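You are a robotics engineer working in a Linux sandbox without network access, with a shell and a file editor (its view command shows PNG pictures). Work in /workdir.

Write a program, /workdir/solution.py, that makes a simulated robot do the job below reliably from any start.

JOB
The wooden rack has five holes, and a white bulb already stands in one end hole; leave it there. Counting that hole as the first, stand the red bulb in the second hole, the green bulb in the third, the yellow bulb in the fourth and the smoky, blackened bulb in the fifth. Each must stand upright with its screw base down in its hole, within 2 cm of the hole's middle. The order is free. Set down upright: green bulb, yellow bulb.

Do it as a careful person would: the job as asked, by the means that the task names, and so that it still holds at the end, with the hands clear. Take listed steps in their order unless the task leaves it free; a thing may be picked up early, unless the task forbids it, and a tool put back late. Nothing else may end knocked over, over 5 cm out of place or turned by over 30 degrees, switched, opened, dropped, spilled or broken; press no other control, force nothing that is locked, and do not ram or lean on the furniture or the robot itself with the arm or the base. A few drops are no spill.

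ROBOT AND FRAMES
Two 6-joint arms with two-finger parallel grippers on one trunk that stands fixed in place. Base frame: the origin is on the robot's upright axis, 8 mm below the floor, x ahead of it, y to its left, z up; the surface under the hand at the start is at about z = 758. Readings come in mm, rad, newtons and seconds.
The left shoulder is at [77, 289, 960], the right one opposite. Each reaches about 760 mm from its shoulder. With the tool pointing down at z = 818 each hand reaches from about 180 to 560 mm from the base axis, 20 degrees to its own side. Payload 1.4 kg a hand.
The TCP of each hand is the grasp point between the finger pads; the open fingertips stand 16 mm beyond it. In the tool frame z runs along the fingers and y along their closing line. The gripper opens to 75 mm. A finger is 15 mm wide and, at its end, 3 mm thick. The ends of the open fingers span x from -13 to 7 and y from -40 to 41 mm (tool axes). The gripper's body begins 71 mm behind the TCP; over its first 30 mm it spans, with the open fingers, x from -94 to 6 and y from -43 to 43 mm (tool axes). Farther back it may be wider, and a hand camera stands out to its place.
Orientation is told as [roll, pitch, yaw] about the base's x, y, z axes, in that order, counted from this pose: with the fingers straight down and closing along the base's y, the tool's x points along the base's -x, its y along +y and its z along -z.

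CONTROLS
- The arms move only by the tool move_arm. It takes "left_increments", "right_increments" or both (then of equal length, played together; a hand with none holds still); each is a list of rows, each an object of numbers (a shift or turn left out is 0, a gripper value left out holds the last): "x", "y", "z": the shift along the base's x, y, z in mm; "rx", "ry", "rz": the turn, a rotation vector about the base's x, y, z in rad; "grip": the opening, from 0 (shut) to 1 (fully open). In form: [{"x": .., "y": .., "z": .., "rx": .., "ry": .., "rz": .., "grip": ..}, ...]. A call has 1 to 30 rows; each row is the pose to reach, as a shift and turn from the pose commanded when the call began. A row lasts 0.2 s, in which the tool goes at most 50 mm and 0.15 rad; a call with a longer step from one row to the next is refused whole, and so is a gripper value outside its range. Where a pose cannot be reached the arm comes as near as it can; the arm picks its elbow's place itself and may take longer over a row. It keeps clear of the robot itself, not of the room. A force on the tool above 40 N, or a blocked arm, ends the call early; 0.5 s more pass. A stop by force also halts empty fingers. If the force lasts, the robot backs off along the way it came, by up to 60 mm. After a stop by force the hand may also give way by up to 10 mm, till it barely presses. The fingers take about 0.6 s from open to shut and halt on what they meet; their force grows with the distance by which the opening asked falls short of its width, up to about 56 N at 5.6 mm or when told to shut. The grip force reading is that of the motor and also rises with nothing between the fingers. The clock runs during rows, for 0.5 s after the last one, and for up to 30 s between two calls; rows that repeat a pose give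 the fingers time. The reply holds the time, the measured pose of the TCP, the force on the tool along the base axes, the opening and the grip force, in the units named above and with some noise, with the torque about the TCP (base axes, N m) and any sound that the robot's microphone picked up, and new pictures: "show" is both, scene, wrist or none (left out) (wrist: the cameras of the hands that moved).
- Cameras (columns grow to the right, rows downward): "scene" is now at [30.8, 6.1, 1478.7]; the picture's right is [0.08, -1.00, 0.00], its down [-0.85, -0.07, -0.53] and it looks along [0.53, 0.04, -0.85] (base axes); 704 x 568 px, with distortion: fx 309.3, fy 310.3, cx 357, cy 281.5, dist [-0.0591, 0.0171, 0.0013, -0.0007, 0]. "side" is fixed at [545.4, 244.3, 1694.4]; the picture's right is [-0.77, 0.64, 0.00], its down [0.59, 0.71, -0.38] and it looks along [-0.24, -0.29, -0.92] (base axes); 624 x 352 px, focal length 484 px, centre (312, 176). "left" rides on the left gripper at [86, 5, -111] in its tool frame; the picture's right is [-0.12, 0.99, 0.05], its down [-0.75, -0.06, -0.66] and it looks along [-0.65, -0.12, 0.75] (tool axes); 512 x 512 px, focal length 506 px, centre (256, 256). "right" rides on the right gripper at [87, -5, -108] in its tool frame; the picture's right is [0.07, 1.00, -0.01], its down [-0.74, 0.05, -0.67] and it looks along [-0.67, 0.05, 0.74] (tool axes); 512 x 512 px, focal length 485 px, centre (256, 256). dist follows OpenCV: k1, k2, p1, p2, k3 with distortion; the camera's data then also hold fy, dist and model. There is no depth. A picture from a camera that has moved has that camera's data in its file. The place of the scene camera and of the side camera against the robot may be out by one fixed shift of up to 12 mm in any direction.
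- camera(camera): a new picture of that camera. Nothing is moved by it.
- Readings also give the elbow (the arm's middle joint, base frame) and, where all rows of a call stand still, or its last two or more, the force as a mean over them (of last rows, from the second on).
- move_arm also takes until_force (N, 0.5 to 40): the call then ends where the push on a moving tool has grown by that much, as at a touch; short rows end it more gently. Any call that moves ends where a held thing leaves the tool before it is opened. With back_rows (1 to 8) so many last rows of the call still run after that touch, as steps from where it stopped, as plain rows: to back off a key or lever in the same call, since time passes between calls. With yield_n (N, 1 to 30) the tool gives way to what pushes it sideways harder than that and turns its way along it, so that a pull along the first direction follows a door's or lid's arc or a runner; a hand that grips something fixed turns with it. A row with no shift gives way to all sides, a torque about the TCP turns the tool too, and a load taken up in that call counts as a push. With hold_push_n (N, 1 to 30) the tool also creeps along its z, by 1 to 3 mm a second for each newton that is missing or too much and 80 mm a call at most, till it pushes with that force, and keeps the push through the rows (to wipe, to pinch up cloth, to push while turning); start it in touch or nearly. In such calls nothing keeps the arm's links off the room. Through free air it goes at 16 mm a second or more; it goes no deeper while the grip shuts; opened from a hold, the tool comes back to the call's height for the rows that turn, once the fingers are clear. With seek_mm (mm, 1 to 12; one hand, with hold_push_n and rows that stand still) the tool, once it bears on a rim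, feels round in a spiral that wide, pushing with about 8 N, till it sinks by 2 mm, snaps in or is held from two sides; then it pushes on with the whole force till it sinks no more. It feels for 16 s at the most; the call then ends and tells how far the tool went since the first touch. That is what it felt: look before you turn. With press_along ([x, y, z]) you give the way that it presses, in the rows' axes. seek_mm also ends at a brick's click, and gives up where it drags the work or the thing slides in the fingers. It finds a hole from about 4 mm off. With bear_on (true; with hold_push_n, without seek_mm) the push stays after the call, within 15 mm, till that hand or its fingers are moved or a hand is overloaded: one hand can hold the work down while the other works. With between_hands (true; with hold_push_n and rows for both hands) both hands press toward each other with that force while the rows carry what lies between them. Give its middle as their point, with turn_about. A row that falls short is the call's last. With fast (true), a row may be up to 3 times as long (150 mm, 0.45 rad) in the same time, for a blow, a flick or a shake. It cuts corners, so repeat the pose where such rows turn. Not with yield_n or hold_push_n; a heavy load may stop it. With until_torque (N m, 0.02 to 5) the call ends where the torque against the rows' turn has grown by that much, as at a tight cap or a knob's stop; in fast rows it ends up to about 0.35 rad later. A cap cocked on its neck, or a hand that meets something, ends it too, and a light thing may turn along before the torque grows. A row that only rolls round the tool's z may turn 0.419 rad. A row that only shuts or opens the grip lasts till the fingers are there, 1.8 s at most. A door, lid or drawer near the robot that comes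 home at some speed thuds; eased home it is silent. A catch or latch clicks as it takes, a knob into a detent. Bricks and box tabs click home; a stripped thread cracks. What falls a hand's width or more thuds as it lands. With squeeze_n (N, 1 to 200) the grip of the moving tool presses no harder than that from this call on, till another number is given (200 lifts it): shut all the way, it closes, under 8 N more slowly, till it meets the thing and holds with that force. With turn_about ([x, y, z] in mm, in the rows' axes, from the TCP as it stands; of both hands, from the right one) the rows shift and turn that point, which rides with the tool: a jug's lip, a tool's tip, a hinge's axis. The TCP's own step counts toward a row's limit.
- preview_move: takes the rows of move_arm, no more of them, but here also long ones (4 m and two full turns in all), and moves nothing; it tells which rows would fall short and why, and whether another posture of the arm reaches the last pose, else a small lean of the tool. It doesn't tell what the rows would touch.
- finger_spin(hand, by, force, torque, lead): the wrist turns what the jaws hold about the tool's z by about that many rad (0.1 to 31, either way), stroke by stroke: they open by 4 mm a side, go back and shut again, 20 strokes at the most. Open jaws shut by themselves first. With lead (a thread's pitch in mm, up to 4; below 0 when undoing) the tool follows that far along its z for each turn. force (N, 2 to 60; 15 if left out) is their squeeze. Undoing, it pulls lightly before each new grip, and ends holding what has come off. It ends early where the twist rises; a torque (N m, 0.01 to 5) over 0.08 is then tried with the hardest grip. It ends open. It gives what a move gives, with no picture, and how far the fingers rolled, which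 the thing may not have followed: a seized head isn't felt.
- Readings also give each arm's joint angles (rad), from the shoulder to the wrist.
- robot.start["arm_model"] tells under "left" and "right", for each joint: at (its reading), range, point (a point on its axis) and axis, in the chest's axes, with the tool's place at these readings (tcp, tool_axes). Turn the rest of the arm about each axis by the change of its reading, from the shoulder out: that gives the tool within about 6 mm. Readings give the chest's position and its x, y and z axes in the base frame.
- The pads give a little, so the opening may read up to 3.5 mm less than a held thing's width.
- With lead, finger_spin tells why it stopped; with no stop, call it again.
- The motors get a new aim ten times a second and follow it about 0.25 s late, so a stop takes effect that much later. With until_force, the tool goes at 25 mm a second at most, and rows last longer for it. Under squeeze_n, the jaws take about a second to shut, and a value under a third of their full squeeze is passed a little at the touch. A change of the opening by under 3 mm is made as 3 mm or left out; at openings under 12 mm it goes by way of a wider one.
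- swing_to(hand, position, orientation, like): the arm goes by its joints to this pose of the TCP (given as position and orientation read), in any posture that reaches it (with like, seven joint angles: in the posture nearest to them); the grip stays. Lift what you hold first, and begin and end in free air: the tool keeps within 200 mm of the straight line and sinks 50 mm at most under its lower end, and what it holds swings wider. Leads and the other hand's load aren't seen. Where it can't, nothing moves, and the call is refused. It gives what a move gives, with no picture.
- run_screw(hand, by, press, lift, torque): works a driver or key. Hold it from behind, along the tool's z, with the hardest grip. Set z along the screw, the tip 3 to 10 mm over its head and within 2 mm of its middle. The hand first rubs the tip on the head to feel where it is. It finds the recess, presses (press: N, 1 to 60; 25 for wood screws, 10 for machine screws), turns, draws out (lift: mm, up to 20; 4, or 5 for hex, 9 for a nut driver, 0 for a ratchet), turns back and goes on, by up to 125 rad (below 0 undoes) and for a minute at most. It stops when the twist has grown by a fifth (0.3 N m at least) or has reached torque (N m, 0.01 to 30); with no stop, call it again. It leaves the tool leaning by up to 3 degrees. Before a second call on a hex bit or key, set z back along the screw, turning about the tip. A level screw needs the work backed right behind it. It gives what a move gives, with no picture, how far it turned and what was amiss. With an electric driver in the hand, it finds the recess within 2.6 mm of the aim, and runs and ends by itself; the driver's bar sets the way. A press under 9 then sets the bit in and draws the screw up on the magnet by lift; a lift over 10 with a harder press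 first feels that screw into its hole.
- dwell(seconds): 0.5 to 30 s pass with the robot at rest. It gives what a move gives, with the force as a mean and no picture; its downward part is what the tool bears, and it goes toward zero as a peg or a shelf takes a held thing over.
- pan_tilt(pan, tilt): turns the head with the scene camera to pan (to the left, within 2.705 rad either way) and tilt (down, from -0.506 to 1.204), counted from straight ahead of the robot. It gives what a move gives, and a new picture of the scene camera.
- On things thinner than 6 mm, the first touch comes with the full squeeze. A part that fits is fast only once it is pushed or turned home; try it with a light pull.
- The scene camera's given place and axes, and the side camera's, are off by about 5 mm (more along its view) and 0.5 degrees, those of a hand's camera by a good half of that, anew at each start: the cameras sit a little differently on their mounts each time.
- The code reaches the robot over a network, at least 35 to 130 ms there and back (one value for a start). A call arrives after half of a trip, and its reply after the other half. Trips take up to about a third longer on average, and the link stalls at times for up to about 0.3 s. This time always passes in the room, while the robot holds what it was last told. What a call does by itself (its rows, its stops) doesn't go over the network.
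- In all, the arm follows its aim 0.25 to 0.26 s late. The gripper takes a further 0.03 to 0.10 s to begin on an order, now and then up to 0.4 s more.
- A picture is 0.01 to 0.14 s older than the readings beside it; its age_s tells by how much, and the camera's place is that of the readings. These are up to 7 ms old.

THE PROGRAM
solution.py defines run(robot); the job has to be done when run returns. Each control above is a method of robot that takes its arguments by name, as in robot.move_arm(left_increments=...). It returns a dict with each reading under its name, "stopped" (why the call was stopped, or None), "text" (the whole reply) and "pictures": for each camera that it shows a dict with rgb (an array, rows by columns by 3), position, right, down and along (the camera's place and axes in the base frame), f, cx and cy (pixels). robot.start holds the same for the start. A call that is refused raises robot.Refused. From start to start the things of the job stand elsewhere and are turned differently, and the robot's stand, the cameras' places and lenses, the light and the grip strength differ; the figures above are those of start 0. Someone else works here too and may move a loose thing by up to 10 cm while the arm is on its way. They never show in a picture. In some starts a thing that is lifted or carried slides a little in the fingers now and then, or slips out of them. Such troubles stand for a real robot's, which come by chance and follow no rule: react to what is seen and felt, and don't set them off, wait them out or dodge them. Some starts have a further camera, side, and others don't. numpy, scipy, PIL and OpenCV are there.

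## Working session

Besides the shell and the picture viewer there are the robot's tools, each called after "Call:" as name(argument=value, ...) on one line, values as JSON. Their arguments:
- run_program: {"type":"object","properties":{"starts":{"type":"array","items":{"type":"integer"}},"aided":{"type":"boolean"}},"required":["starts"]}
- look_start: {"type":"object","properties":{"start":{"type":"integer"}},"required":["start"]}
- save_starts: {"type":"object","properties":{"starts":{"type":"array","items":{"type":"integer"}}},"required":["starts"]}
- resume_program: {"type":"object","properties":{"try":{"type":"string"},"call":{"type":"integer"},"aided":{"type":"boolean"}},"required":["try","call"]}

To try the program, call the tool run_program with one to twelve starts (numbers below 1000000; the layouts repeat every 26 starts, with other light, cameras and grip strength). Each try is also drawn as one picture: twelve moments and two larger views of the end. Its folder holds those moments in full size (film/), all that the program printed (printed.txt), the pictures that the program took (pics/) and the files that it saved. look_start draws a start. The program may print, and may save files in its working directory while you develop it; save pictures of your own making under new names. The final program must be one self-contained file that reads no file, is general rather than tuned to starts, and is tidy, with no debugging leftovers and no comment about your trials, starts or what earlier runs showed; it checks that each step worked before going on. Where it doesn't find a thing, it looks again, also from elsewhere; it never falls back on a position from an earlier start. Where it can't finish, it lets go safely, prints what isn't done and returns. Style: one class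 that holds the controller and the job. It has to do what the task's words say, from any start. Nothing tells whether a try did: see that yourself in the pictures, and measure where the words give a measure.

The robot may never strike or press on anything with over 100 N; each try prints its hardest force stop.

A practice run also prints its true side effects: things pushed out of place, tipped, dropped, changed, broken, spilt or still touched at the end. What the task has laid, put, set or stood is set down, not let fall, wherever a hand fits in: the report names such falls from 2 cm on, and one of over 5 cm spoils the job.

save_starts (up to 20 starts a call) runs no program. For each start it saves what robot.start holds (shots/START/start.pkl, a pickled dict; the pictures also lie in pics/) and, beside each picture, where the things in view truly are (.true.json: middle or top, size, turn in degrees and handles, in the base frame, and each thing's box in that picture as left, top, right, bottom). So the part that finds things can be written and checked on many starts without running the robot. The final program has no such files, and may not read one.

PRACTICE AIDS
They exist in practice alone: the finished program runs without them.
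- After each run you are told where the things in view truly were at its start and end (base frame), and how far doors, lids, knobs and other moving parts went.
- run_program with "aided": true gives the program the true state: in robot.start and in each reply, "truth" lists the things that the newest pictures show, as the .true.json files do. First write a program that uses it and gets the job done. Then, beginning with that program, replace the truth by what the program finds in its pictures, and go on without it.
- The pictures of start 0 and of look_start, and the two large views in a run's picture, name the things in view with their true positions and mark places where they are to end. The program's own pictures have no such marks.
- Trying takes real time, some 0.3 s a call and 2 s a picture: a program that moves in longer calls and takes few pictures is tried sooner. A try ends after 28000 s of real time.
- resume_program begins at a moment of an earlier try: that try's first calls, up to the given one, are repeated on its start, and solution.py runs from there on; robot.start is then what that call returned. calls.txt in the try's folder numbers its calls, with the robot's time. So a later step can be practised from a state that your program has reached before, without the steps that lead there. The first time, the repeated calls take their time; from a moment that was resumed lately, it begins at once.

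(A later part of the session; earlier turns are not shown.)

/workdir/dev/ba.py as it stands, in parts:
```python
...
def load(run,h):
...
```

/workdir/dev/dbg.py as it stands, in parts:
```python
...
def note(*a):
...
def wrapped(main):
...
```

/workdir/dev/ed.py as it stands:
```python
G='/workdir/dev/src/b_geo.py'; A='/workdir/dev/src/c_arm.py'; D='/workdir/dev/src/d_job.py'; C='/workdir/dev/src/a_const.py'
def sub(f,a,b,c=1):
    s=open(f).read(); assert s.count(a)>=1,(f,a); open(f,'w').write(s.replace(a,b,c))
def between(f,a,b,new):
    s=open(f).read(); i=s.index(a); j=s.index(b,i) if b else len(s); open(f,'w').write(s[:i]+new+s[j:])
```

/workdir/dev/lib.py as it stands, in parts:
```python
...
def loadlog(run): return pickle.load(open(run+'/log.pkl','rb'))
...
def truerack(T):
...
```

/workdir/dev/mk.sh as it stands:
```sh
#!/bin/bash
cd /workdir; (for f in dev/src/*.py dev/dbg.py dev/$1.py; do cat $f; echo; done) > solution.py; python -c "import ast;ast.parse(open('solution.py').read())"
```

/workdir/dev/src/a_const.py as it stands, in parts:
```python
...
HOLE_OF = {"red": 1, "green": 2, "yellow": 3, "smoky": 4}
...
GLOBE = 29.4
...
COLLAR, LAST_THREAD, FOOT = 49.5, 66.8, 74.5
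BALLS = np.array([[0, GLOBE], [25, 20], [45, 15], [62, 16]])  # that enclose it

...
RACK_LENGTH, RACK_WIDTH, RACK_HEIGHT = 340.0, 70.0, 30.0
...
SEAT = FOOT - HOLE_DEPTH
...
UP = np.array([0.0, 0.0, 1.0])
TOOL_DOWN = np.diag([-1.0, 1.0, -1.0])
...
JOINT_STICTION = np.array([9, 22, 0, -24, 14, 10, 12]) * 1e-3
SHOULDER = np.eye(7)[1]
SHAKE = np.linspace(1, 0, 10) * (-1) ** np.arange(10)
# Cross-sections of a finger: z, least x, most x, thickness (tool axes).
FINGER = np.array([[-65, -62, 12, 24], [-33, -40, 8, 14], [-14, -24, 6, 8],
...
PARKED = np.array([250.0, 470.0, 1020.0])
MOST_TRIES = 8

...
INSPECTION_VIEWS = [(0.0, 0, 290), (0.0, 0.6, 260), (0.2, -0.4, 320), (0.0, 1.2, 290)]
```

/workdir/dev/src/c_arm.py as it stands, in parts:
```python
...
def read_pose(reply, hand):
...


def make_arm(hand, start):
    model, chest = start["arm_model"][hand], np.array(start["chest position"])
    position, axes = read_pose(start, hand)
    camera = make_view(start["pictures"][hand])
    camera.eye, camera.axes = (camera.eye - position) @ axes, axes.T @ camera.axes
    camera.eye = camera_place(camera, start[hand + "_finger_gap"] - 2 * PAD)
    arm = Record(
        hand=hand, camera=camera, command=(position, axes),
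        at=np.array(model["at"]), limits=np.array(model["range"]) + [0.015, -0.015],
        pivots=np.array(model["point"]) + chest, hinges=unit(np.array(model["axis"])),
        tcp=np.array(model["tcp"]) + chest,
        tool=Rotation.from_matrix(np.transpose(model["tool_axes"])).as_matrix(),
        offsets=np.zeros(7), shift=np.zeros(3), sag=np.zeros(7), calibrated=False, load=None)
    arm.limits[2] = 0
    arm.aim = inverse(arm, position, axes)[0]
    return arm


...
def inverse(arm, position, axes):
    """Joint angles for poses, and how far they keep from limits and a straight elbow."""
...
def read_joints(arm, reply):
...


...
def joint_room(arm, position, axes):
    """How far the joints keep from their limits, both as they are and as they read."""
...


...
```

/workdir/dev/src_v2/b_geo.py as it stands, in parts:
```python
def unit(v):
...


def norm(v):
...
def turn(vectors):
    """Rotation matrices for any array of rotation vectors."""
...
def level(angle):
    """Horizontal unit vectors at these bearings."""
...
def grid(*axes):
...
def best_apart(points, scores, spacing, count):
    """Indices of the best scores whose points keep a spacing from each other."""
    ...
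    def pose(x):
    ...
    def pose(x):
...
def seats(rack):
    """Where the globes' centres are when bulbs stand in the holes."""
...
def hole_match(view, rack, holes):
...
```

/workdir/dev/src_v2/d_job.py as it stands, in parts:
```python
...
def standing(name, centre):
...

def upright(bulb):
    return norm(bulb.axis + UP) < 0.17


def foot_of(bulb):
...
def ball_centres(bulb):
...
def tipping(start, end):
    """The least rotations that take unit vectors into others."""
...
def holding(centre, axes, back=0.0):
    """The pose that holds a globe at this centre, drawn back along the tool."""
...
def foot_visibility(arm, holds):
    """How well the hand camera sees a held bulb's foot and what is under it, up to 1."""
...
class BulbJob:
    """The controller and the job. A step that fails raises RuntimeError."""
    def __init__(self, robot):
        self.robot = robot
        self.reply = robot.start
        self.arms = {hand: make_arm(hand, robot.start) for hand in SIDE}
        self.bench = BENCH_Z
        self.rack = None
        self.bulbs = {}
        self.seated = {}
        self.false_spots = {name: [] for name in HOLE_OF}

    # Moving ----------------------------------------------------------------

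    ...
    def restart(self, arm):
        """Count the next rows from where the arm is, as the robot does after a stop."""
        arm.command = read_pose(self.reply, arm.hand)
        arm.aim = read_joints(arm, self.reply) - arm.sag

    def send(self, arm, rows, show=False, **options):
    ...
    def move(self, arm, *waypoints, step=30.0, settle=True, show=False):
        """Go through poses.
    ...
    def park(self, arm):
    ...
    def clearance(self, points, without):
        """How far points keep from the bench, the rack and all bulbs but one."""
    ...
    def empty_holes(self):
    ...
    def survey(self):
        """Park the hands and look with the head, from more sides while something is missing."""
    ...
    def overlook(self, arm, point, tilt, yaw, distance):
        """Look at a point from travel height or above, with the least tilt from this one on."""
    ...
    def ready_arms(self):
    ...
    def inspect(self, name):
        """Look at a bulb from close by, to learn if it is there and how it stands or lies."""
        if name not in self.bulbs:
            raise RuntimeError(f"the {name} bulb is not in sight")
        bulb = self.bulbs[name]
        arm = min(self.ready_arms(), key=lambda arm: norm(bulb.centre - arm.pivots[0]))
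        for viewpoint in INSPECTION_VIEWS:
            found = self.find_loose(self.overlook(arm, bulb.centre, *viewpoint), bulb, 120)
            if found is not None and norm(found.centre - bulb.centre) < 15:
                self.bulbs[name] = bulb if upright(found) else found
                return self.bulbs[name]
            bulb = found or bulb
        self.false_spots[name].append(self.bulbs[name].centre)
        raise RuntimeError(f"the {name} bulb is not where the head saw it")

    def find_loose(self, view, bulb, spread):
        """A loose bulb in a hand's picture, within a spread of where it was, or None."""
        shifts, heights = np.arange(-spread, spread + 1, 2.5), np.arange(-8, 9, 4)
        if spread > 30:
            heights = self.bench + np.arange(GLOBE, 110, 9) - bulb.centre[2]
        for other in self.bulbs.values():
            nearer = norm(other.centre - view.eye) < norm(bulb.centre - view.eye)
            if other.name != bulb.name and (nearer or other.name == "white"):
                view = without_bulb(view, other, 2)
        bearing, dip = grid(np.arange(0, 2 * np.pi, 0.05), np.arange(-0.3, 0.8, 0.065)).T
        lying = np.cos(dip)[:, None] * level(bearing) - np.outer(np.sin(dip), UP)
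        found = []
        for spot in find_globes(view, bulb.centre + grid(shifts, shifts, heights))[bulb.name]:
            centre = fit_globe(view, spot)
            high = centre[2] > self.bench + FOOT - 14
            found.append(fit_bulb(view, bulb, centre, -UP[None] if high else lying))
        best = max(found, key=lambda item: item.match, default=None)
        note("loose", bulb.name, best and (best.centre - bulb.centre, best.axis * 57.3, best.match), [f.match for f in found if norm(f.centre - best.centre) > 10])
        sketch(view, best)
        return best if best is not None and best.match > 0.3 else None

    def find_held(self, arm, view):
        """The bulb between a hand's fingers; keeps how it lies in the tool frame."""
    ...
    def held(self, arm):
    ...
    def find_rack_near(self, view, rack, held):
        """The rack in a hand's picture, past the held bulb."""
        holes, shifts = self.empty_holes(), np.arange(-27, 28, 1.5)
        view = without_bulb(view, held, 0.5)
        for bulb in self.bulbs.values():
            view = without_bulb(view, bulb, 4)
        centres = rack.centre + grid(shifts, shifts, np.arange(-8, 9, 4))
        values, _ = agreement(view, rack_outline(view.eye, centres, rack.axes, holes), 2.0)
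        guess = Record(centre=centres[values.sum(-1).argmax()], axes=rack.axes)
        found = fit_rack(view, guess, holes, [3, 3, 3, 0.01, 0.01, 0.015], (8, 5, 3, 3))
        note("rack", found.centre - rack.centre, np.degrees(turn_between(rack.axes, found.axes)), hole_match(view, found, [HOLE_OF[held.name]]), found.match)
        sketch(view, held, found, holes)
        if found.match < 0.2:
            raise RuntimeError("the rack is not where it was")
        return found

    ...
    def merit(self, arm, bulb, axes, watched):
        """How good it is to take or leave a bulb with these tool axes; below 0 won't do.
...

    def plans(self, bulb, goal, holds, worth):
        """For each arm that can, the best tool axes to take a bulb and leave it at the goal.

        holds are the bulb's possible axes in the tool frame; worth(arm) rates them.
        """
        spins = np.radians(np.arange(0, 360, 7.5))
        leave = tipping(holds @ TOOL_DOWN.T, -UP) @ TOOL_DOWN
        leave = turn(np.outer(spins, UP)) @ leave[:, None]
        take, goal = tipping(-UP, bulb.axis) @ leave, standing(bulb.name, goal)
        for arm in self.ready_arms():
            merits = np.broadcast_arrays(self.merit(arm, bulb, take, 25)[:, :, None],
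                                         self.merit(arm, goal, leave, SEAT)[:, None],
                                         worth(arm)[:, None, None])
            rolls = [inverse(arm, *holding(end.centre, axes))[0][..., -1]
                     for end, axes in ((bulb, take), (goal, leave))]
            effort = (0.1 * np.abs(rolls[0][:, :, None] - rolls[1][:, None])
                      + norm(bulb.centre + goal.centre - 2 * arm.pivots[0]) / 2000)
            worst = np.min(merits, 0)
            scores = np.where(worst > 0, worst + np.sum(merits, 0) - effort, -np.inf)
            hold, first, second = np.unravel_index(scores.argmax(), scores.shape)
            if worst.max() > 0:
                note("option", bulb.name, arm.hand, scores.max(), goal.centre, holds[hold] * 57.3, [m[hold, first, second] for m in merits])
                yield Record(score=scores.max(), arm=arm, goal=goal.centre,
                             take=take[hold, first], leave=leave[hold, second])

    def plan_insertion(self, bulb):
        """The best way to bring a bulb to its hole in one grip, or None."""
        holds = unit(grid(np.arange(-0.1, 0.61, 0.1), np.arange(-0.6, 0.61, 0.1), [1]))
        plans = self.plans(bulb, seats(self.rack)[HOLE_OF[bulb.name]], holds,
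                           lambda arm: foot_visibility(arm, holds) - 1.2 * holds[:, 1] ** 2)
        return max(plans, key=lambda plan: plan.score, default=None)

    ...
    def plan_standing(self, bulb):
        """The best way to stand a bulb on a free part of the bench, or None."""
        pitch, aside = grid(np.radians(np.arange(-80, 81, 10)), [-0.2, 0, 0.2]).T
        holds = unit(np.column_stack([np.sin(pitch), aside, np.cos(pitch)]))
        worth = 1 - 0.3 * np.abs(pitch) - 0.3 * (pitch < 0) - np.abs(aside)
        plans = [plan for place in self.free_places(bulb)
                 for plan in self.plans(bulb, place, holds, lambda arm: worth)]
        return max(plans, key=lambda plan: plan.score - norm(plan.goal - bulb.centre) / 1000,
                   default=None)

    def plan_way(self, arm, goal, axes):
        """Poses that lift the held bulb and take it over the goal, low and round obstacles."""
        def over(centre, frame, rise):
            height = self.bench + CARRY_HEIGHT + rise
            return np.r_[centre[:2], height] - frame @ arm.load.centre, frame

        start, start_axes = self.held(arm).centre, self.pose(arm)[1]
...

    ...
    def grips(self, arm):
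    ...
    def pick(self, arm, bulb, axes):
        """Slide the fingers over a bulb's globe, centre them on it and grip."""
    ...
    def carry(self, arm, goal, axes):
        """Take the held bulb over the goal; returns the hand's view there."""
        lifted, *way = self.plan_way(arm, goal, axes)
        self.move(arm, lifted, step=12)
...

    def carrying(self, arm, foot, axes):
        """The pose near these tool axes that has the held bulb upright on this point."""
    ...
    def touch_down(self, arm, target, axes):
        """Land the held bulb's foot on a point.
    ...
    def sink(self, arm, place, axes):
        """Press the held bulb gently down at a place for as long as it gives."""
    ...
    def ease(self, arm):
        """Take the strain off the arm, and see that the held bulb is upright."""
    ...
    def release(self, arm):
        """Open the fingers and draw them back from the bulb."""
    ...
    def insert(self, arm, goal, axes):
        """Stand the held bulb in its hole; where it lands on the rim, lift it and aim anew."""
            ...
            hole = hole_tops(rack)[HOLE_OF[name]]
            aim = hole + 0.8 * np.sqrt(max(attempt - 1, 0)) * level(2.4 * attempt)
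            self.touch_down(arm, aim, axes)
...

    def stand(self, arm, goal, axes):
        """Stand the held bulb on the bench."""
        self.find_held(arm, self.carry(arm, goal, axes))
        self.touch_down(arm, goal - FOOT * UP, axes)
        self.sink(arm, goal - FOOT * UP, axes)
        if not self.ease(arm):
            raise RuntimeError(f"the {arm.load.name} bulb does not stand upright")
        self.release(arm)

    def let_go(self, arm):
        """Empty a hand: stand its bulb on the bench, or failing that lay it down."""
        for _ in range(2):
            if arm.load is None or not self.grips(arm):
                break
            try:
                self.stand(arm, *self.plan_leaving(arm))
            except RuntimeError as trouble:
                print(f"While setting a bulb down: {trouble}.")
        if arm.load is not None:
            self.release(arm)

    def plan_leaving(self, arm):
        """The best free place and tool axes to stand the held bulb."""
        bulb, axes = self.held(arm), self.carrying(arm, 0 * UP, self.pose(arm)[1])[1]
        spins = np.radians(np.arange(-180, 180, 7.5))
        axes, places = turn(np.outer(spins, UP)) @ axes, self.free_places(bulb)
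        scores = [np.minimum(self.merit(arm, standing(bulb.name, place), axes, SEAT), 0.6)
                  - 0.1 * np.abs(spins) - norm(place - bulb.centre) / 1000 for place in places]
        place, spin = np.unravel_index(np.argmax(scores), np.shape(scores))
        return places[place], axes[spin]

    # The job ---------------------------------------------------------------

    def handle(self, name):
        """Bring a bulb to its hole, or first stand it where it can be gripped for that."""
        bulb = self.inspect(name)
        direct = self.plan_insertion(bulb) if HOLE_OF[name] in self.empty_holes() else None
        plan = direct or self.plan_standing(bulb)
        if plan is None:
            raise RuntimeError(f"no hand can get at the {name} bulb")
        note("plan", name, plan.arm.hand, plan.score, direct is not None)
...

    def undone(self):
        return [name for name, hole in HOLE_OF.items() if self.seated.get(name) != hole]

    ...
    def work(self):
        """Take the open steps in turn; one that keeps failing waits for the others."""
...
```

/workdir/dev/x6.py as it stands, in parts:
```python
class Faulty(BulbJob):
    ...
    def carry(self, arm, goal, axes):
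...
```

```bash
cd /workdir/dev; cat > /tmp/e2.py <<'EOF'
import sys; sys.path.insert(0,'/workdir/dev')
from ed import *
sub(C,'''BALLS = np''','''DIP = 0.25  # of a lying bulb's axis
BALLS = np''')
sub(C,'''SHOULDER = np.eye(7)[1]
''','''SHOULDER = np.eye(7)[1]
MOST_SWING = 1.38  # inwards; beyond it the forearm meets the trunk
''')
sub(A,'''    arm.limits[2] = 0
''','''    arm.limits[2], arm.limits[0, 1] = 0, MOST_SWING
''')
sub(D,'''def upright(bulb):''','''def lying_axes(bearings):
    return np.cos(DIP) * level(bearings) - np.sin(DIP) * UP


def upright(bulb):''')
sub(D,'''        arm.command = read_pose(self.reply, arm.hand)
        arm.aim = read_joints(arm, self.reply) - arm.sag
''','''        arm.command = read_pose(self.reply, arm.hand)
        arm.aim, arm.sag = read_joints(arm, self.reply), 0 * arm.sag
''')
sub(D,'''        bearing, dip = grid(np.arange(0, 2 * np.pi, 0.05), np.arange(-0.3, 0.8, 0.065)).T
        lying = np.cos(dip)[:, None] * level(bearing) - np.outer(np.sin(dip), UP)
        found = []
''','''        lying, found = lying_axes(np.arange(0, 2 * np.pi, 0.04)), []
''')
sub(D,'''        leave = tipping(holds @ TOOL_DOWN.T, -UP) @ TOOL_DOWN
        leave = turn(np.outer(spins, UP)) @ leave[:, None]
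        take, goal = tipping(-UP, bulb.axis) @ leave, standing(bulb.name, goal)
''','''        frames = tipping(holds @ TOOL_DOWN.T, -UP) @ TOOL_DOWN
        frames = turn(np.outer(spins, UP)) @ frames[:, None]
        take, leave = (tipping(-UP, end.axis) @ frames for end in (bulb, goal))
''')
sub(D,'''arm=arm, goal=goal.centre,''','''worst=worst[hold, first, second], arm=arm, goal=goal,''')
sub(D,'''        plans = self.plans(bulb, seats(self.rack)[HOLE_OF[bulb.name]], holds,''','''        plans = self.plans(bulb, standing(bulb.name, seats(self.rack)[HOLE_OF[bulb.name]]), holds,''')
sub(D,'''self.plans(bulb, place, holds, lambda arm: worth)''','''self.plans(bulb, standing(bulb.name, place), holds, lambda arm: worth)''')
EOF
python /tmp/e2.py; cat > t_lie.py <<'EOF'
from lib import *
import lib
lib.note=lambda *a:None
def job(run,k=2):
    L=loadlog(run); T={}
    for x in L[:6]:
        for t in x[2].get('truth',[]): T[t['name']]=t
    J=BulbJob(Record(start=L[0][2])); J.rack=truerack(T); J.bench=J.rack.centre[2]-30
    names=['white','red','green','yellow','smoky']
    J.seated={n:i for i,n in enumerate(names[:k])}
    J.bulbs={n:standing(n,seats(J.rack)[i]) for n,i in J.seated.items()}
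    for a in J.arms.values(): a.calibrated=True
    return J,names[k]
if __name__=='__main__':
  for run in ('runs/015_start1','runs/015_start0'):
    J,n=job(run); print(run,J.rack.centre)
    for x in (300,380,J.rack.centre[0]-75):
      for y in (-300,-100,0,200):
        s=''
        for b in range(0,360,30):
            B=Record(name=n,centre=np.array([x,y,J.bench+GLOBE]),axis=lying_axes(np.radians(b)))
            if J.clearance(foot_of(B)+15*UP,n)<8: s+='    .    '; continue
            p=J.plan_insertion(B); q=J.plan_standing(B) if not p or p.worst<.2 else None
            s+=' %3d/%-3d '%(100*p.worst if p else -1,100*q.worst if q else -1)
        print('%4d %4d'%(x,y),s,flush=True)
EOF
cd ..; time python dev/t_lie.py
```

```text
runs/015_start1 [575. -28. 776.]Traceback (most recent call last):
  File "/workdir/dev/t_lie.py", line 23, in <module>
    p=J.plan_insertion(B); q=J.plan_standing(B) if not p or p.worst<.2 else None
                             ~~~~~~~~~~~~~~~^^^
  File "/workdir/dev/src/d_job.py", line 414, in plan_standing
    return max(plans, key=lambda plan: plan.score - norm(plan.goal - bulb.centre) / 1000,
               default=None)
  File "/workdir/dev/src/d_job.py", line 414, in <lambda>
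    return max(plans, key=lambda plan: plan.score - norm(plan.goal - bulb.centre) / 1000,
                                                         ~~~~~~~~~~^~~~~~~~~~~~~
TypeError: unsupported operand type(s) for -: 'types.SimpleNamespace' and 'float'

real	0m2.098s
user	0m2.119s
sys	0m0.113s
```

```bash
cd /workdir; sed -i 's/norm(plan.goal - bulb.centre)/norm(plan.goal.centre - bulb.centre)/' dev/src/d_job.py; time python dev/t_lie.py
```

```text
runs/015_start1 [575. -28. 776.]
 300 -300   -1/23    73/-1    64/-1    57/-1    12/46    -1/45    -1/34    -1/45    12/46    73/-1    64/-1    57/-1  
 300 -100   -1/30    -1/30    37/-1    73/-1    55/-1    42/-1    -1/37    64/-1    50/-1    52/-1    14/47    12/50  
 300    0   -1/37    -1/46    -1/37    73/-1    48/-1    57/-1    -1/2     64/-1    31/-1    71/-1    -1/37    -1/46  
 300  200   18/29    52/-1    37/-1    36/-1    55/-1    44/-1    -1/29    -1/46    64/-1    41/-1    71/-1     1/23  
 380 -300   -1/30    71/-1    66/-1    55/-1    -1/39    -1/9     -1/-1    -1/9     -1/39    73/-1    43/-1    57/-1  
 380 -100   55/-1     6/52    52/-1    66/-1    55/-1    -1/37    -1/-1    35/-1    -1/65    69/-1    66/-1    43/-1  
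 380    0   35/-1    25/-1    30/-1    73/-1    41/-1    13/24    -1/-1    13/24    10/56    71/-1    30/-1    25/-1  
 380  200   23/-1    64/-1    66/-1    54/-1     3/40    -1/-1    -1/-1    -1/13    64/-1    31/-1    71/-1    -1/30  
 500 -300   -1/30    52/-1    55/-1    55/-1    -1/7     -1/-1    -1/-1    -1/-1    -1/7     69/-1    55/-1    52/-1  
 500 -100     .        .        .      -1/-1    -1/-1    -1/-1    -1/-1    -1/-1    -1/-1    -1/-1      .        .    
 500    0     .        .      -1/-1    -1/-1    -1/-1    -1/-1    -1/-1    -1/-1    -1/-1    -1/-1      .        .    
 500  200   -1/30    64/-1    37/-1    44/-1    -1/-1    -1/-1    -1/-1    -1/-1    -1/6      8/58    71/-1    -1/30  
runs/015_start0 [504. -15. 788.]
 300 -300   -1/23    15/42    24/-1    10/58    -1/46    -1/29    -1/18    -1/29    -1/46    15/58    11/73    10/42  
 300 -100   -1/29    -1/30    37/-1    37/-1     8/67    10/46    -1/13    -1/44     7/54    28/-1     4/53     8/50  
 300    0   -1/37    -1/46    -1/37    15/30     4/73    10/51    -1/7     -1/51     4/73    28/-1    -1/37    -1/46  
 300  200   -1/30    -1/58    23/-1    23/-1     4/37     8/8     -1/14    -1/43    -1/54    21/-1    28/-1     1/23  
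 380 -300   -1/30    15/30     4/73    10/58    -1/24    -1/7     -1/-1    -1/7     -1/24    15/58     5/73    10/30  
 380 -100   10/51     0/39    37/-1     4/60    10/59    -1/13    -1/-1    -1/7     -1/39    13/13    37/-1     5/73  
 380    0    8/30     5/58    18/24    11/47     8/58    -1/10    -1/-1    -1/-1    -1/37    -1/30    18/24     5/58  
 380  200   -1/30     7/59    21/-1    24/-1    -1/-1    -1/-1    -1/-1    -1/13    -1/53     4/73    28/-1    -1/30  
 429 -300   -1/30    37/-1    24/-1    10/59    -1/13    -1/-1    -1/-1    -1/-1    -1/13    15/59     5/73    10/30  
 429 -100     .        .        .       4/8     -1/4     -1/7     -1/-1    -1/-1    -1/2     -1/7     32/-1      .    
 429    0     .        .        .      -1/-1    -1/-1    -1/-1    -1/-1    -1/-1    -1/-1    -1/-1    -1/-1      .    
 429  200   -1/30     5/29    10/25    -1/23    -1/-1    -1/-1    -1/-1    -1/6     -1/37    -1/73      .      -1/30  
real	5m50.975s
user	5m49.877s
sys	0m0.984s
```

```bash
cd /workdir/dev; cat > /tmp/e3.py <<'EOF'
import sys; sys.path.insert(0,'/workdir/dev')
from ed import *
sub(C,'MOST_TRIES = 8','MOST_TRIES = 12')
sub(D,'''        self.false_spots = {name: [] for name in HOLE_OF}
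''','''        self.false_spots = {name: [] for name in HOLE_OF}
        self.tried_grips = {name: [] for name in HOLE_OF}
''')
between(D,'''        for viewpoint in INSPECTION_VIEWS:''','''    def find_loose(''','''        self.false_spots[name].append(bulb.centre)
        for viewpoint in INSPECTION_VIEWS:
            found = self.find_loose(self.overlook(arm, bulb.centre, *viewpoint), bulb, 120)
            if found is not None and norm(found.centre - bulb.centre) < 15:
                self.false_spots[name].pop()
                self.bulbs[name] = bulb if upright(found) else found
                return self.bulbs[name]
            bulb = found or bulb
        raise RuntimeError(f"the {name} bulb is not where the head saw it")

''')
sub(D,'''        if found.match < 0.2:
''','''        if found.match < 0.2 or hole_match(view, found, [HOLE_OF[held.name]]) < 0.3:
''')
between(D,'''    def plans(self''','''    def plan_way(''','''    def best_plan(self, bulb, goals, holds, worth):
        """The best arm, goal and tool axes to take a bulb and leave it there, or None.

        holds are the bulb's possible axes in the tool frame; worth(arm) rates them.
        """
        frames = tipping(holds @ TOOL_DOWN.T, -UP) @ TOOL_DOWN
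        frames = turn(np.outer(SPINS, UP)) @ frames[:, None]
        take, plans = tipping(-UP, bulb.axis) @ frames, []
        repeats = sum(norm(norm(take - old)) < 0.4 for old in self.tried_grips[bulb.name])
        for arm, goal in itertools.product(self.ready_arms(), goals):
            leave = tipping(-UP, goal.axis) @ frames
            merits = np.broadcast_arrays(
                (self.merit(arm, bulb, take, 25) * 0.8 ** repeats)[:, :, None],
                self.merit(arm, goal, leave, SEAT)[:, None], worth(arm)[:, None, None])
            rolls = [inverse(arm, *holding(end.centre, axes))[0][..., -1]
                     for end, axes in ((bulb, take), (goal, leave))]
            effort = (0.1 * np.abs(rolls[0][:, :, None] - rolls[1][:, None])
                      + norm(bulb.centre + goal.centre - 2 * arm.pivots[0]) / 2000
                      + norm(bulb.centre - goal.centre) / 1000)
            least = np.min(merits, 0)
            scores = np.where(least > 0, least + np.sum(merits, 0) - effort, -np.inf)
            hold, first, second = best = np.unravel_index(scores.argmax(), scores.shape)
            if least[best] > 0:
                plans.append(Record(score=scores[best], merit=least[best], arm=arm, goal=goal,
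                                    take=take[hold, first], leave=leave[hold, second]))
                note("option", bulb.name, arm.hand, scores.max(), goal.centre, goal.axis * 57.3, holds[hold] * 57.3, [m[best] for m in merits])
        return max(plans, key=lambda plan: plan.score, default=None)

    def plan_insertion(self, bulb):
        """The best way to bring a bulb to its hole in one grip, or None."""
        if HOLE_OF[bulb.name] not in self.empty_holes():
            return None
        holds = unit(grid(np.arange(-0.1, 0.61, 0.1), np.arange(-0.6, 0.61, 0.1), [1]))
        return self.best_plan(bulb, [standing(bulb.name, seats(self.rack)[HOLE_OF[bulb.name]])],
                              holds, lambda arm: foot_visibility(arm, holds) - 1.2 * holds[:, 1] ** 2)

    def free_places(self, bulb, axis):
        """A bulb as it would rest with this axis at roomy places near it, before the rack."""
        front = -np.sign(self.rack.centre @ self.rack.axes[:, 1])
        places = grid(np.arange(-300, 301, 30), front * np.array([100, 130, 160]), [0])
        places = self.rack.centre + places @ self.rack.axes.T + (FOOT - RACK_HEIGHT) * UP
        room = np.minimum(self.clearance(places, bulb.name),
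                          self.clearance(places + FOOT * axis * [1, 1, 0], bulb.name))
        sunk = min(FOOT + FOOT * axis[2], FOOT - GLOBE)
        return [Record(name=bulb.name, centre=places[i] - sunk * UP, axis=axis)
                for i in best_apart(places, room - norm(places - bulb.centre) / 20, 70, 4)]

    def plan_shift(self, bulb, axes):
        """The best way to put a bulb on a free part of the bench with one of these axes."""
        pitch, aside = grid(np.radians(np.arange(-100, 121, 10)), [-0.5, -0.25, 0, 0.25, 0.5]).T
        holds = unit(np.column_stack([np.sin(pitch), aside, np.cos(pitch)]))
        worth = 1 - 0.15 * np.abs(pitch) - 0.3 * (pitch < 0) - 0.5 * np.abs(aside)
        goals = [goal for axis in axes for goal in self.free_places(bulb, axis)]
        return self.best_plan(bulb, goals, holds, lambda arm: worth)

    def choose_plan(self, bulb):
        """The most direct plan that is sure enough, and the step that ends it.

        A bulb that cannot go to its hole in one grip is first stood on the bench,
        and one that cannot be stood up is first laid crosswise.
        """
        choices = []
        for planner, ending in (
                (self.plan_insertion, self.insert),
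                (lambda bulb: self.plan_shift(bulb, [-UP]), self.stand),
                (lambda bulb: self.plan_shift(bulb, lying_axes([-1.6, 1.6])), self.lay)):
            plan = planner(bulb)
            if plan is not None:
                choices.append((plan, ending))
                if upright(bulb) or plan.merit > 0.2:
                    break
        if not choices:
            raise RuntimeError(f"no hand can get at the {bulb.name} bulb")
        return max(choices, key=lambda choice: choice[0].merit)

    def plan_leaving(self, arm):
        """The best free place and tool axes to stand the held bulb."""
        bulb, axes = self.held(arm), self.carrying(arm, 0 * UP, self.pose(arm)[1])[1]
        axes, goals = turn(np.outer(SPINS, UP)) @ axes, self.free_places(bulb, -UP)
        merits = np.array([self.merit(arm, goal, axes, SEAT) for goal in goals])
        if merits.max() <= 0:
            raise RuntimeError(f"the {bulb.name} bulb cannot be stood up as it is held")
        scores = np.where(merits > 0, np.minimum(merits, 0.6) - 0.1 * np.abs(SPINS), -np.inf)
        place, spin = np.unravel_index(scores.argmax(), scores.shape)
        return goals[place], axes[spin]

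''')
sub(C,'''MOST_TRIES =''','''SPINS = np.radians(np.arange(-180, 180, 7.5))  # of the tool about a bulb's axis
MOST_TRIES =''')
sub(D,'''        lifted, *way = self.plan_way(arm, goal, axes)''','''        lifted, *way = self.plan_way(arm, goal.centre, axes)''')
sub(D,'''            aim = hole + 0.8''','''            if self.merit(arm, goal, self.carrying(arm, hole, axes)[1][None], SEAT) < -0.1:
                raise RuntimeError(f"the {name} bulb has turned in the fingers")
            aim = hole + 0.8''')
between(D,'''    def stand(self''','''    def undone(''','''    def stand(self, arm, goal, axes):
        """Stand the held bulb on the bench."""
        self.find_held(arm, self.carry(arm, goal, axes))
        self.touch_down(arm, foot_of(goal), axes)
        self.sink(arm, foot_of(goal), axes)
        if not self.ease(arm):
            raise RuntimeError(f"the {goal.name} bulb does not stand upright")
        self.release(arm)

    def lay(self, arm, goal, axes):
        """Lay the held bulb on the bench."""
        self.carry(arm, goal, axes)
        self.lower(arm)

    def lower(self, arm):
        """Put the held bulb straight down on what is under it."""
        gap = (self.clearance(ball_centres(self.held(arm)), None) - BALLS[:, 1]).min()
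        position, axes = self.pose(arm)
        try:
            self.move(arm, (position - (gap + 3) * UP, axes), step=8)
        finally:
            self.release(arm)

    def let_go(self, arm):
        """Empty a hand: stand its bulb on the bench, or failing that put it down as it is."""
        for _ in range(2):
            if arm.load is not None and self.grips(arm):
                try:
                    self.stand(arm, *self.plan_leaving(arm))
                except RuntimeError as trouble:
                    print(f"While setting a bulb down: {trouble}.")
                    note("TROUBLE", trouble)
        if arm.load is not None:
            (self.lower if self.grips(arm) else self.release)(arm)

    # The job ---------------------------------------------------------------

    def handle(self, name):
        """Bring a bulb to its hole, or first put it where it can be gripped for that."""
        bulb = self.inspect(name)
        plan, ending = self.choose_plan(bulb)
        note("plan", name, plan.arm.hand, plan.score, plan.merit, ending.__name__, plan.goal.centre, plan.goal.axis * 57.3)
        self.tried_grips[name].append(plan.take)
        for arm in self.arms.values():
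            if arm is not plan.arm:
                self.park(arm)
        self.pick(plan.arm, bulb, plan.take)
        ending(plan.arm, plan.goal, plan.leave)
        self.survey()

''')
EOF
python /tmp/e3.py; python - <<'EOF'
s=open('t_lie.py').read()
i=s.index("            p=J.plan_insertion"); j=s.index("        print('%4d")
s=s[:i]+'''            try: p,e=J.choose_plan(B); s+=' %s%3d    '%(e.__name__[0],100*p.merit)
            except RuntimeError: s+='  ---    '
'''+s[j:]
s=s.replace("for x in (300,380,J.rack.centre[0]-75)","for x in (380,J.rack.centre[0]-70)").replace("(-300,-100,0,200)","(-300,-100,70)").replace("range(0,360,30)","range(0,360,45)")
open('t_lie.py','w').write(s)
EOF
cd ..; time python dev/t_lie.py
```

```text
runs/015_start1 [575. -28. 776.]
 380 -300  s 30     i 73     i 55     s 36     l 31     s 43     i 73     i 57    
 380 -100  i 55     s 39     i 66     i 57     l 31     i 29     i 69     i 53    
 380   70  i 52     i 44     i 73     i 53     l 23     i 64     i 66     s 44    
 505 -300  s 30     i 73     i 55     l 23     l 23     l 23     i 61     i 41    
 505 -100     .        .      ---     l 26     l 21     l 18      ---        .    
 505   70     .        .      ---     l 20     l 21     l 26      ---        .    
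runs/015_start0 [504. -15. 788.]
 380 -300  s 30     i 37     s 68     l 31     l 31     s 43     s 68     s 68    
 380 -100  s 63     s 39     s 68     s 63     l 23     s 46     s 39     s 71    
 380   70  s 63     i 21     s 45     s 41     l 21     s 30     s 39     s 44    
 434 -300  s 30     i 37     s 68     s 24     l 23     s 24     s 68     s 68    
 434 -100     .        .     l  1     l 24     l 23     l 22     l  1        .    
 434   70     .        .      ---      ---     l 21     l 18      ---        .    
real	4m3.636s
user	4m1.435s
sys	0m2.026s
```

```bash
cd /workdir/dev; cat > /tmp/e4.py <<'EOF'
import sys; sys.path.insert(0,'/workdir/dev')
from ed import *
sub(D,'''        sunk = min(FOOT + FOOT * axis[2], FOOT - GLOBE)
        return [Record(name=bulb.name, centre=places[i] - sunk * UP, axis=axis)
''','''        places[:, 2] = self.bench + max(-FOOT * axis[2], GLOBE)
        return [Record(name=bulb.name, centre=places[i], axis=axis)
''')
EOF
python /tmp/e4.py; cat > x6.py <<'EOF'
class Faulty(BulbJob):
    """Practice harness: opens the fingers once while carrying one bulb."""
    def __init__(self, robot):
        super().__init__(robot)
        self.rng = np.random.default_rng(int(abs(sum(robot.start["left_position"]) * 10 + sum(robot.start["right_position"]) * 1000)))
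        self.victims = [str(n) for n in self.rng.choice(list(HOLE_OF), 2, replace=False)]
        note("FAULT victims", self.victims)
    def carry(self, arm, goal, axes):
        if arm.load.name in self.victims:
            self.victims.remove(arm.load.name)
            lifted, via, *_ = self.plan_way(arm, goal.centre, axes)
            for _ in range(30):
                tipped = lifted[0] - 25 * UP, turn(0.4 * level(self.rng.uniform(0, 6.28))) @ lifted[1]
                if joint_room(arm, *tipped) > 0.05: break
            self.move(arm, lifted, tipped, step=12, settle=False)
            self.send(arm, [{"grip": 1.0}] * 6)
            self.send(arm, [{"grip": 0.0}])
            raise RuntimeError("FAULT dropped")
        return super().carry(arm, goal, axes)
run = wrapped(lambda robot: Faulty(robot).work())
EOF
./mk.sh x6
```

```text
(no output)
```

Call:
run_program(starts=[0,1,2,4,5,6], aided=true)

```text
start 0: the program ran to its end; ended at 594 s after 172 calls; force stops 0; side effects: none; picture: runs/016_start0/film.png
truly, at the start (base frame, mm): red bulb middle [307.0, 280.0, 810.0], turned -74.0 degrees; wooden bulb rack middle [504.0, -15.0, 773.0], turned -84.0 degrees; green bulb middle [373.0, 122.0, 810.0], turned -7.0 degrees; yellow bulb middle [398.0, -77.0, 810.0], turned -87.0 degrees; blackened bulb middle [324.0, -171.0, 810.0], turned 79.0 degrees; empty hole of the bulb rack top [517.0, -151.0, 766.0], turned -84.0 degrees; white bulb middle [491.0, 120.0, 818.0], turned -27.0 degrees; taped-off cord end middle [659.0, 122.0, 761.0], turned 98.0 degrees
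truly, at the end (base frame, mm): red bulb middle [497.0, 54.0, 818.0], turned -36.0 degrees; wooden bulb rack middle [504.0, -15.0, 773.0], turned -85.0 degrees; green bulb middle [503.0, -16.0, 818.0], turned -129.0 degrees; yellow bulb middle [509.0, -83.0, 818.0], turned -95.0 degrees; blackened bulb middle [516.0, -151.0, 818.0], turned 71.0 degrees; empty hole of the bulb rack top [517.0, -151.0, 766.0], turned -85.0 degrees; white bulb middle [491.0, 120.0, 818.0], turned -27.0 degrees; test clamp lid middle [368.0, 612.0, 794.0], turned to -0.0 degrees (shut 0.0, open 100.0); red holder tail middle [454.0, -675.0, 763.0]; black lamp holder middle [388.0, -765.0, 777.0], turned -8.0 degrees
truly, parts that move: test clamp lid turns from 0 (shut) to 100 (open) degrees: -0 at the start, -0 to -0 on the way, -0 at the end
Starting over: FAULT dropped.
Starting over: FAULT dropped.
All bulbs stand in their holes.

start 1: the program ran to its end; ended at 907 s after 217 calls; force stops 0; side effects: none; picture: runs/016_start1/film.png
truly, at the start (base frame, mm): red bulb middle [467.0, 163.0, 797.0], turned -163.0 degrees; wooden bulb rack middle [575.0, -28.0, 761.0], turned -93.0 degrees; green bulb middle [432.0, 81.0, 797.0], turned -90.0 degrees; yellow bulb middle [442.0, -82.0, 797.0], turned -93.0 degrees; blackened bulb middle [502.0, -252.0, 797.0], turned -170.0 degrees; empty hole of the bulb rack top [568.0, -164.0, 754.0], turned -93.0 degrees; white bulb middle [581.0, 108.0, 806.0], turned 170.0 degrees; test clamp lid middle [478.0, 607.0, 782.0], turned to -0.0 degrees (shut 0.0, open 100.0)
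truly, at the end (base frame, mm): red bulb middle [580.0, 41.0, 806.0], turned -147.0 degrees; wooden bulb rack middle [579.0, -27.0, 761.0], turned -91.0 degrees; green bulb middle [580.0, -27.0, 806.0], turned -33.0 degrees; yellow bulb middle [575.0, -93.0, 806.0], turned -104.0 degrees; blackened bulb middle [551.0, -317.0, 769.0], turned 14.0 degrees; empty hole of the bulb rack top [575.0, -163.0, 754.0], turned -91.0 degrees; white bulb middle [581.0, 109.0, 806.0], turned 171.0 degrees; test clamp lid middle [478.0, 607.0, 782.0], turned to -0.0 degrees (shut 0.0, open 100.0); red holder tail middle [442.0, -683.0, 751.0]; black lamp holder middle [367.0, -766.0, 765.0], turned -14.0 degrees
truly, parts that move: test clamp lid turns from 0 (shut) to 100 (open) degrees: -0 at the start, -0 to -0 on the way, -0 at the end
Starting over: FAULT dropped.
Starting over: FAULT dropped.
Starting over: the smoky bulb is not where the head saw it.
Starting over: the smoky bulb is not where the head saw it.
Starting over: the smoky bulb is not where the head saw it.
Starting over: the smoky bulb is not where the head saw it.
Starting over: the smoky bulb is not where the head saw it.
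Starting over: the smoky bulb is not where the head saw it.
Starting over: the smoky bulb is not where the head saw it.
Starting over: the smoky bulb is not where the head saw it.
Starting over: the smoky bulb is not where the head saw it.
Starting over: the smoky bulb is not where the head saw it.
Starting over: the smoky bulb is not where the head saw it.
Not done: the smoky bulb is not seen in hole 5.

start 2: the program ran to its end; ended at 496 s after 147 calls; force stops 0; side effects: none; picture: runs/016_start2/film.png
truly, at the start (base frame, mm): red bulb middle [345.0, 265.0, 801.0], turned -98.0 degrees; wooden bulb rack middle [512.0, 49.0, 764.0], turned -83.0 degrees; green bulb middle [388.0, 148.0, 801.0], turned -178.0 degrees; yellow bulb middle [410.0, -5.0, 801.0], turned -84.0 degrees; blackened bulb middle [452.0, -259.0, 801.0], turned 110.0 degrees; empty hole of the bulb rack top [527.0, -86.0, 757.0], turned -83.0 degrees; white bulb middle [496.0, 184.0, 809.0], turned 167.0 degrees
truly, at the end (base frame, mm): red bulb middle [503.0, 118.0, 809.0], turned -113.0 degrees; wooden bulb rack middle [512.0, 50.0, 764.0], turned -83.0 degrees; green bulb middle [513.0, 50.0, 809.0], turned -173.0 degrees; yellow bulb middle [362.0, -2.0, 773.0], turned 174.0 degrees; blackened bulb middle [452.0, -259.0, 801.0], turned 110.0 degrees; empty hole of the bulb rack top [528.0, -86.0, 757.0], turned -83.0 degrees; white bulb middle [497.0, 185.0, 809.0], turned 167.0 degrees; test clamp lid middle [344.0, 682.0, 786.0], turned to -0.0 degrees (shut 0.0, open 100.0); taped-off cord end middle [664.0, 209.0, 754.0], turned -32.0 degrees; white banner offcut middle [781.0, -168.0, 750.0], its own corners [[582.0, 107.0, 750.0],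 [883.0, -471.0, 750.0], [935.0, -445.0, 750.0], [772.0, 49.0, 752.0]], 100% lying open; short blue wire end middle [805.0, 90.0, 751.0], turned -32.0 degrees; long blue wire end middle [845.0, 11.0, 751.0], turned -28.0 degrees
truly, parts that move: test clamp lid turns from 0 (shut) to 100 (open) degrees: -0 at the start, -0 to -0 on the way, -0 at the end
Starting over: the green bulb does not go into its hole.
Starting over: FAULT dropped.
While taking stock: a move was refused: row 2 steps farther than a row can; nothing moved.
While taking stock: a move was refused: row 2 steps farther than a row can; nothing moved.
While taking stock: a move was refused: row 2 steps farther than a row can; nothing moved.
While taking stock: a move was refused: row 2 steps farther than a row can; nothing moved.
Not done: the yellow bulb is not seen in hole 4.
Not done: the smoky bulb is not seen in hole 5.

start 4: the program ran to its end; ended at 710 s after 209 calls; force stops 0; side effects: none; picture: runs/016_start4/film.png
truly, at the start (base frame, mm): red bulb middle [354.0, 276.0, 807.0], turned 12.0 degrees; wooden bulb rack middle [533.0, 61.0, 770.0], turned -83.0 degrees; green bulb middle [416.0, 95.0, 807.0], turned -84.0 degrees; yellow bulb middle [416.0, -64.0, 807.0], turned -84.0 degrees; blackened bulb middle [432.0, -251.0, 807.0], turned -90.0 degrees; empty hole of the bulb rack top [550.0, -74.0, 763.0], turned -83.0 degrees; white bulb middle [517.0, 196.0, 815.0], turned -92.0 degrees; taped-off cord end middle [663.0, 169.0, 759.0], turned 77.0 degrees
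truly, at the end (base frame, mm): red bulb middle [520.0, 119.0, 815.0], turned 1.0 degrees; wooden bulb rack middle [534.0, 53.0, 770.0], turned -79.0 degrees; green bulb middle [534.0, 52.0, 815.0], turned 148.0 degrees; yellow bulb middle [546.0, -15.0, 815.0], turned -131.0 degrees; blackened bulb middle [559.0, -82.0, 815.0], turned -76.0 degrees; empty hole of the bulb rack top [559.0, -81.0, 763.0], turned -79.0 degrees; white bulb middle [507.0, 185.0, 815.0], turned -86.0 degrees; test clamp lid middle [329.0, 671.0, 791.0], turned to -0.0 degrees (shut 0.0, open 100.0); black lamp holder middle [455.0, -701.0, 774.0], turned -4.0 degrees; red holder tail middle [515.0, -606.0, 760.0]
truly, parts that move: test clamp lid turns from 0 (shut) to 100 (open) degrees: -0 at the start, -0 to -0 on the way, -0 at the end
Starting over: FAULT dropped.
Starting over: FAULT dropped.
All bulbs stand in their holes.

start 5: the program ran to its end; ended at 726 s after 172 calls; force stops 0; side effects: blackened bulb broken; blackened bulb was dropped, not set down; picture: runs/016_start5/film.png
truly, at the start (base frame, mm): red bulb middle [357.0, 150.0, 798.0], turned -5.0 degrees; wooden bulb rack middle [538.0, -44.0, 762.0], turned -94.0 degrees; green bulb middle [448.0, 19.0, 798.0], turned 1.0 degrees; yellow bulb middle [351.0, -94.0, 798.0], turned -171.0 degrees; blackened bulb middle [304.0, -295.0, 798.0], turned -93.0 degrees; empty hole of the bulb rack top [529.0, -179.0, 755.0], turned -94.0 degrees; white bulb middle [547.0, 92.0, 807.0], turned -16.0 degrees
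truly, at the end (base frame, mm): red bulb middle [544.0, 24.0, 807.0], turned 133.0 degrees; wooden bulb rack middle [540.0, -43.0, 762.0], turned -93.0 degrees; green bulb middle [539.0, -42.0, 807.0], turned -15.0 degrees; yellow bulb middle [536.0, -111.0, 807.0], turned 174.0 degrees; blackened bulb middle [7037.0, -4582.0, -59976.0], turned 124.0 degrees; empty hole of the bulb rack top [532.0, -179.0, 755.0], turned -93.0 degrees; white bulb middle [545.0, 93.0, 807.0], turned -14.0 degrees; test clamp lid middle [453.0, 594.0, 783.0], turned to -0.0 degrees (shut 0.0, open 100.0); red holder tail middle [393.0, -695.0, 752.0]; black lamp holder middle [317.0, -777.0, 766.0], turned -15.0 degrees
truly, parts that move: test clamp lid turns from 0 (shut) to 100 (open) degrees: -0 at the start, -0 to -0 on the way, -0 at the end
Starting over: FAULT dropped.
Starting over: FAULT dropped.
Starting over: the smoky bulb is not where the head saw it.
Starting over: the smoky bulb is not where the head saw it.
Starting over: the smoky bulb is not where the head saw it.
Starting over: the smoky bulb is not where the head saw it.
Starting over: the smoky bulb is not where the head saw it.
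Starting over: the smoky bulb is not where the head saw it.
Starting over: the smoky bulb is not where the head saw it.
Starting over: the smoky bulb is not where the head saw it.
Starting over: the smoky bulb is not where the head saw it.
Starting over: the smoky bulb is not where the head saw it.
Starting over: the smoky bulb is not where the head saw it.
Not done: the smoky bulb is not seen in hole 5.

start 6: the program ran to its end; ended at 674 s after 154 calls; force stops 0; side effects: none; picture: runs/016_start6/film.png
truly, at the start (base frame, mm): red bulb middle [436.0, 241.0, 794.0], turned -89.0 degrees; wooden bulb rack middle [592.0, -51.0, 758.0], turned -91.0 degrees; green bulb middle [476.0, 0.0, 794.0], turned 83.0 degrees; yellow bulb middle [423.0, -119.0, 794.0], turned 86.0 degrees; blackened bulb middle [398.0, -198.0, 794.0], turned 86.0 degrees; empty hole of the bulb rack top [590.0, -187.0, 751.0], turned -91.0 degrees; white bulb middle [594.0, 85.0, 803.0], turned -144.0 degrees; test clamp lid middle [474.0, 581.0, 779.0], turned to -0.0 degrees (shut 0.0, open 100.0)
truly, at the end (base frame, mm): red bulb middle [593.0, 17.0, 803.0], turned 131.0 degrees; wooden bulb rack middle [593.0, -51.0, 758.0], turned -90.0 degrees; green bulb middle [530.0, 41.0, 766.0], turned -178.0 degrees; yellow bulb middle [593.0, -118.0, 803.0], turned 80.0 degrees; blackened bulb middle [593.0, -187.0, 803.0], turned 78.0 degrees; empty hole of the bulb rack top [592.0, -187.0, 751.0], turned -90.0 degrees; white bulb middle [592.0, 86.0, 802.0], turned -143.0 degrees; test clamp lid middle [474.0, 581.0, 779.0], turned to -0.0 degrees (shut 0.0, open 100.0); red holder tail middle [482.0, -709.0, 748.0]
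truly, parts that move: test clamp lid turns from 0 (shut) to 100 (open) degrees: -0 at the start, -0 to -0 on the way, -0 at the end
Starting over: FAULT dropped.
Starting over: FAULT dropped.
Starting over: no hand can get at the green bulb.
Starting over: no hand can get at the green bulb.
Starting over: no hand can get at the green bulb.
Starting over: no hand can get at the green bulb.
Starting over: no hand can get at the green bulb.
Starting over: no hand can get at the green bulb.
Starting over: no hand can get at the green bulb.
Starting over: no hand can get at the green bulb.
Starting over: no hand can get at the green bulb.
Starting over: no hand can get at the green bulb.
Starting over: no hand can get at the green bulb.
Not done: the green bulb is not seen in hole 3.
```

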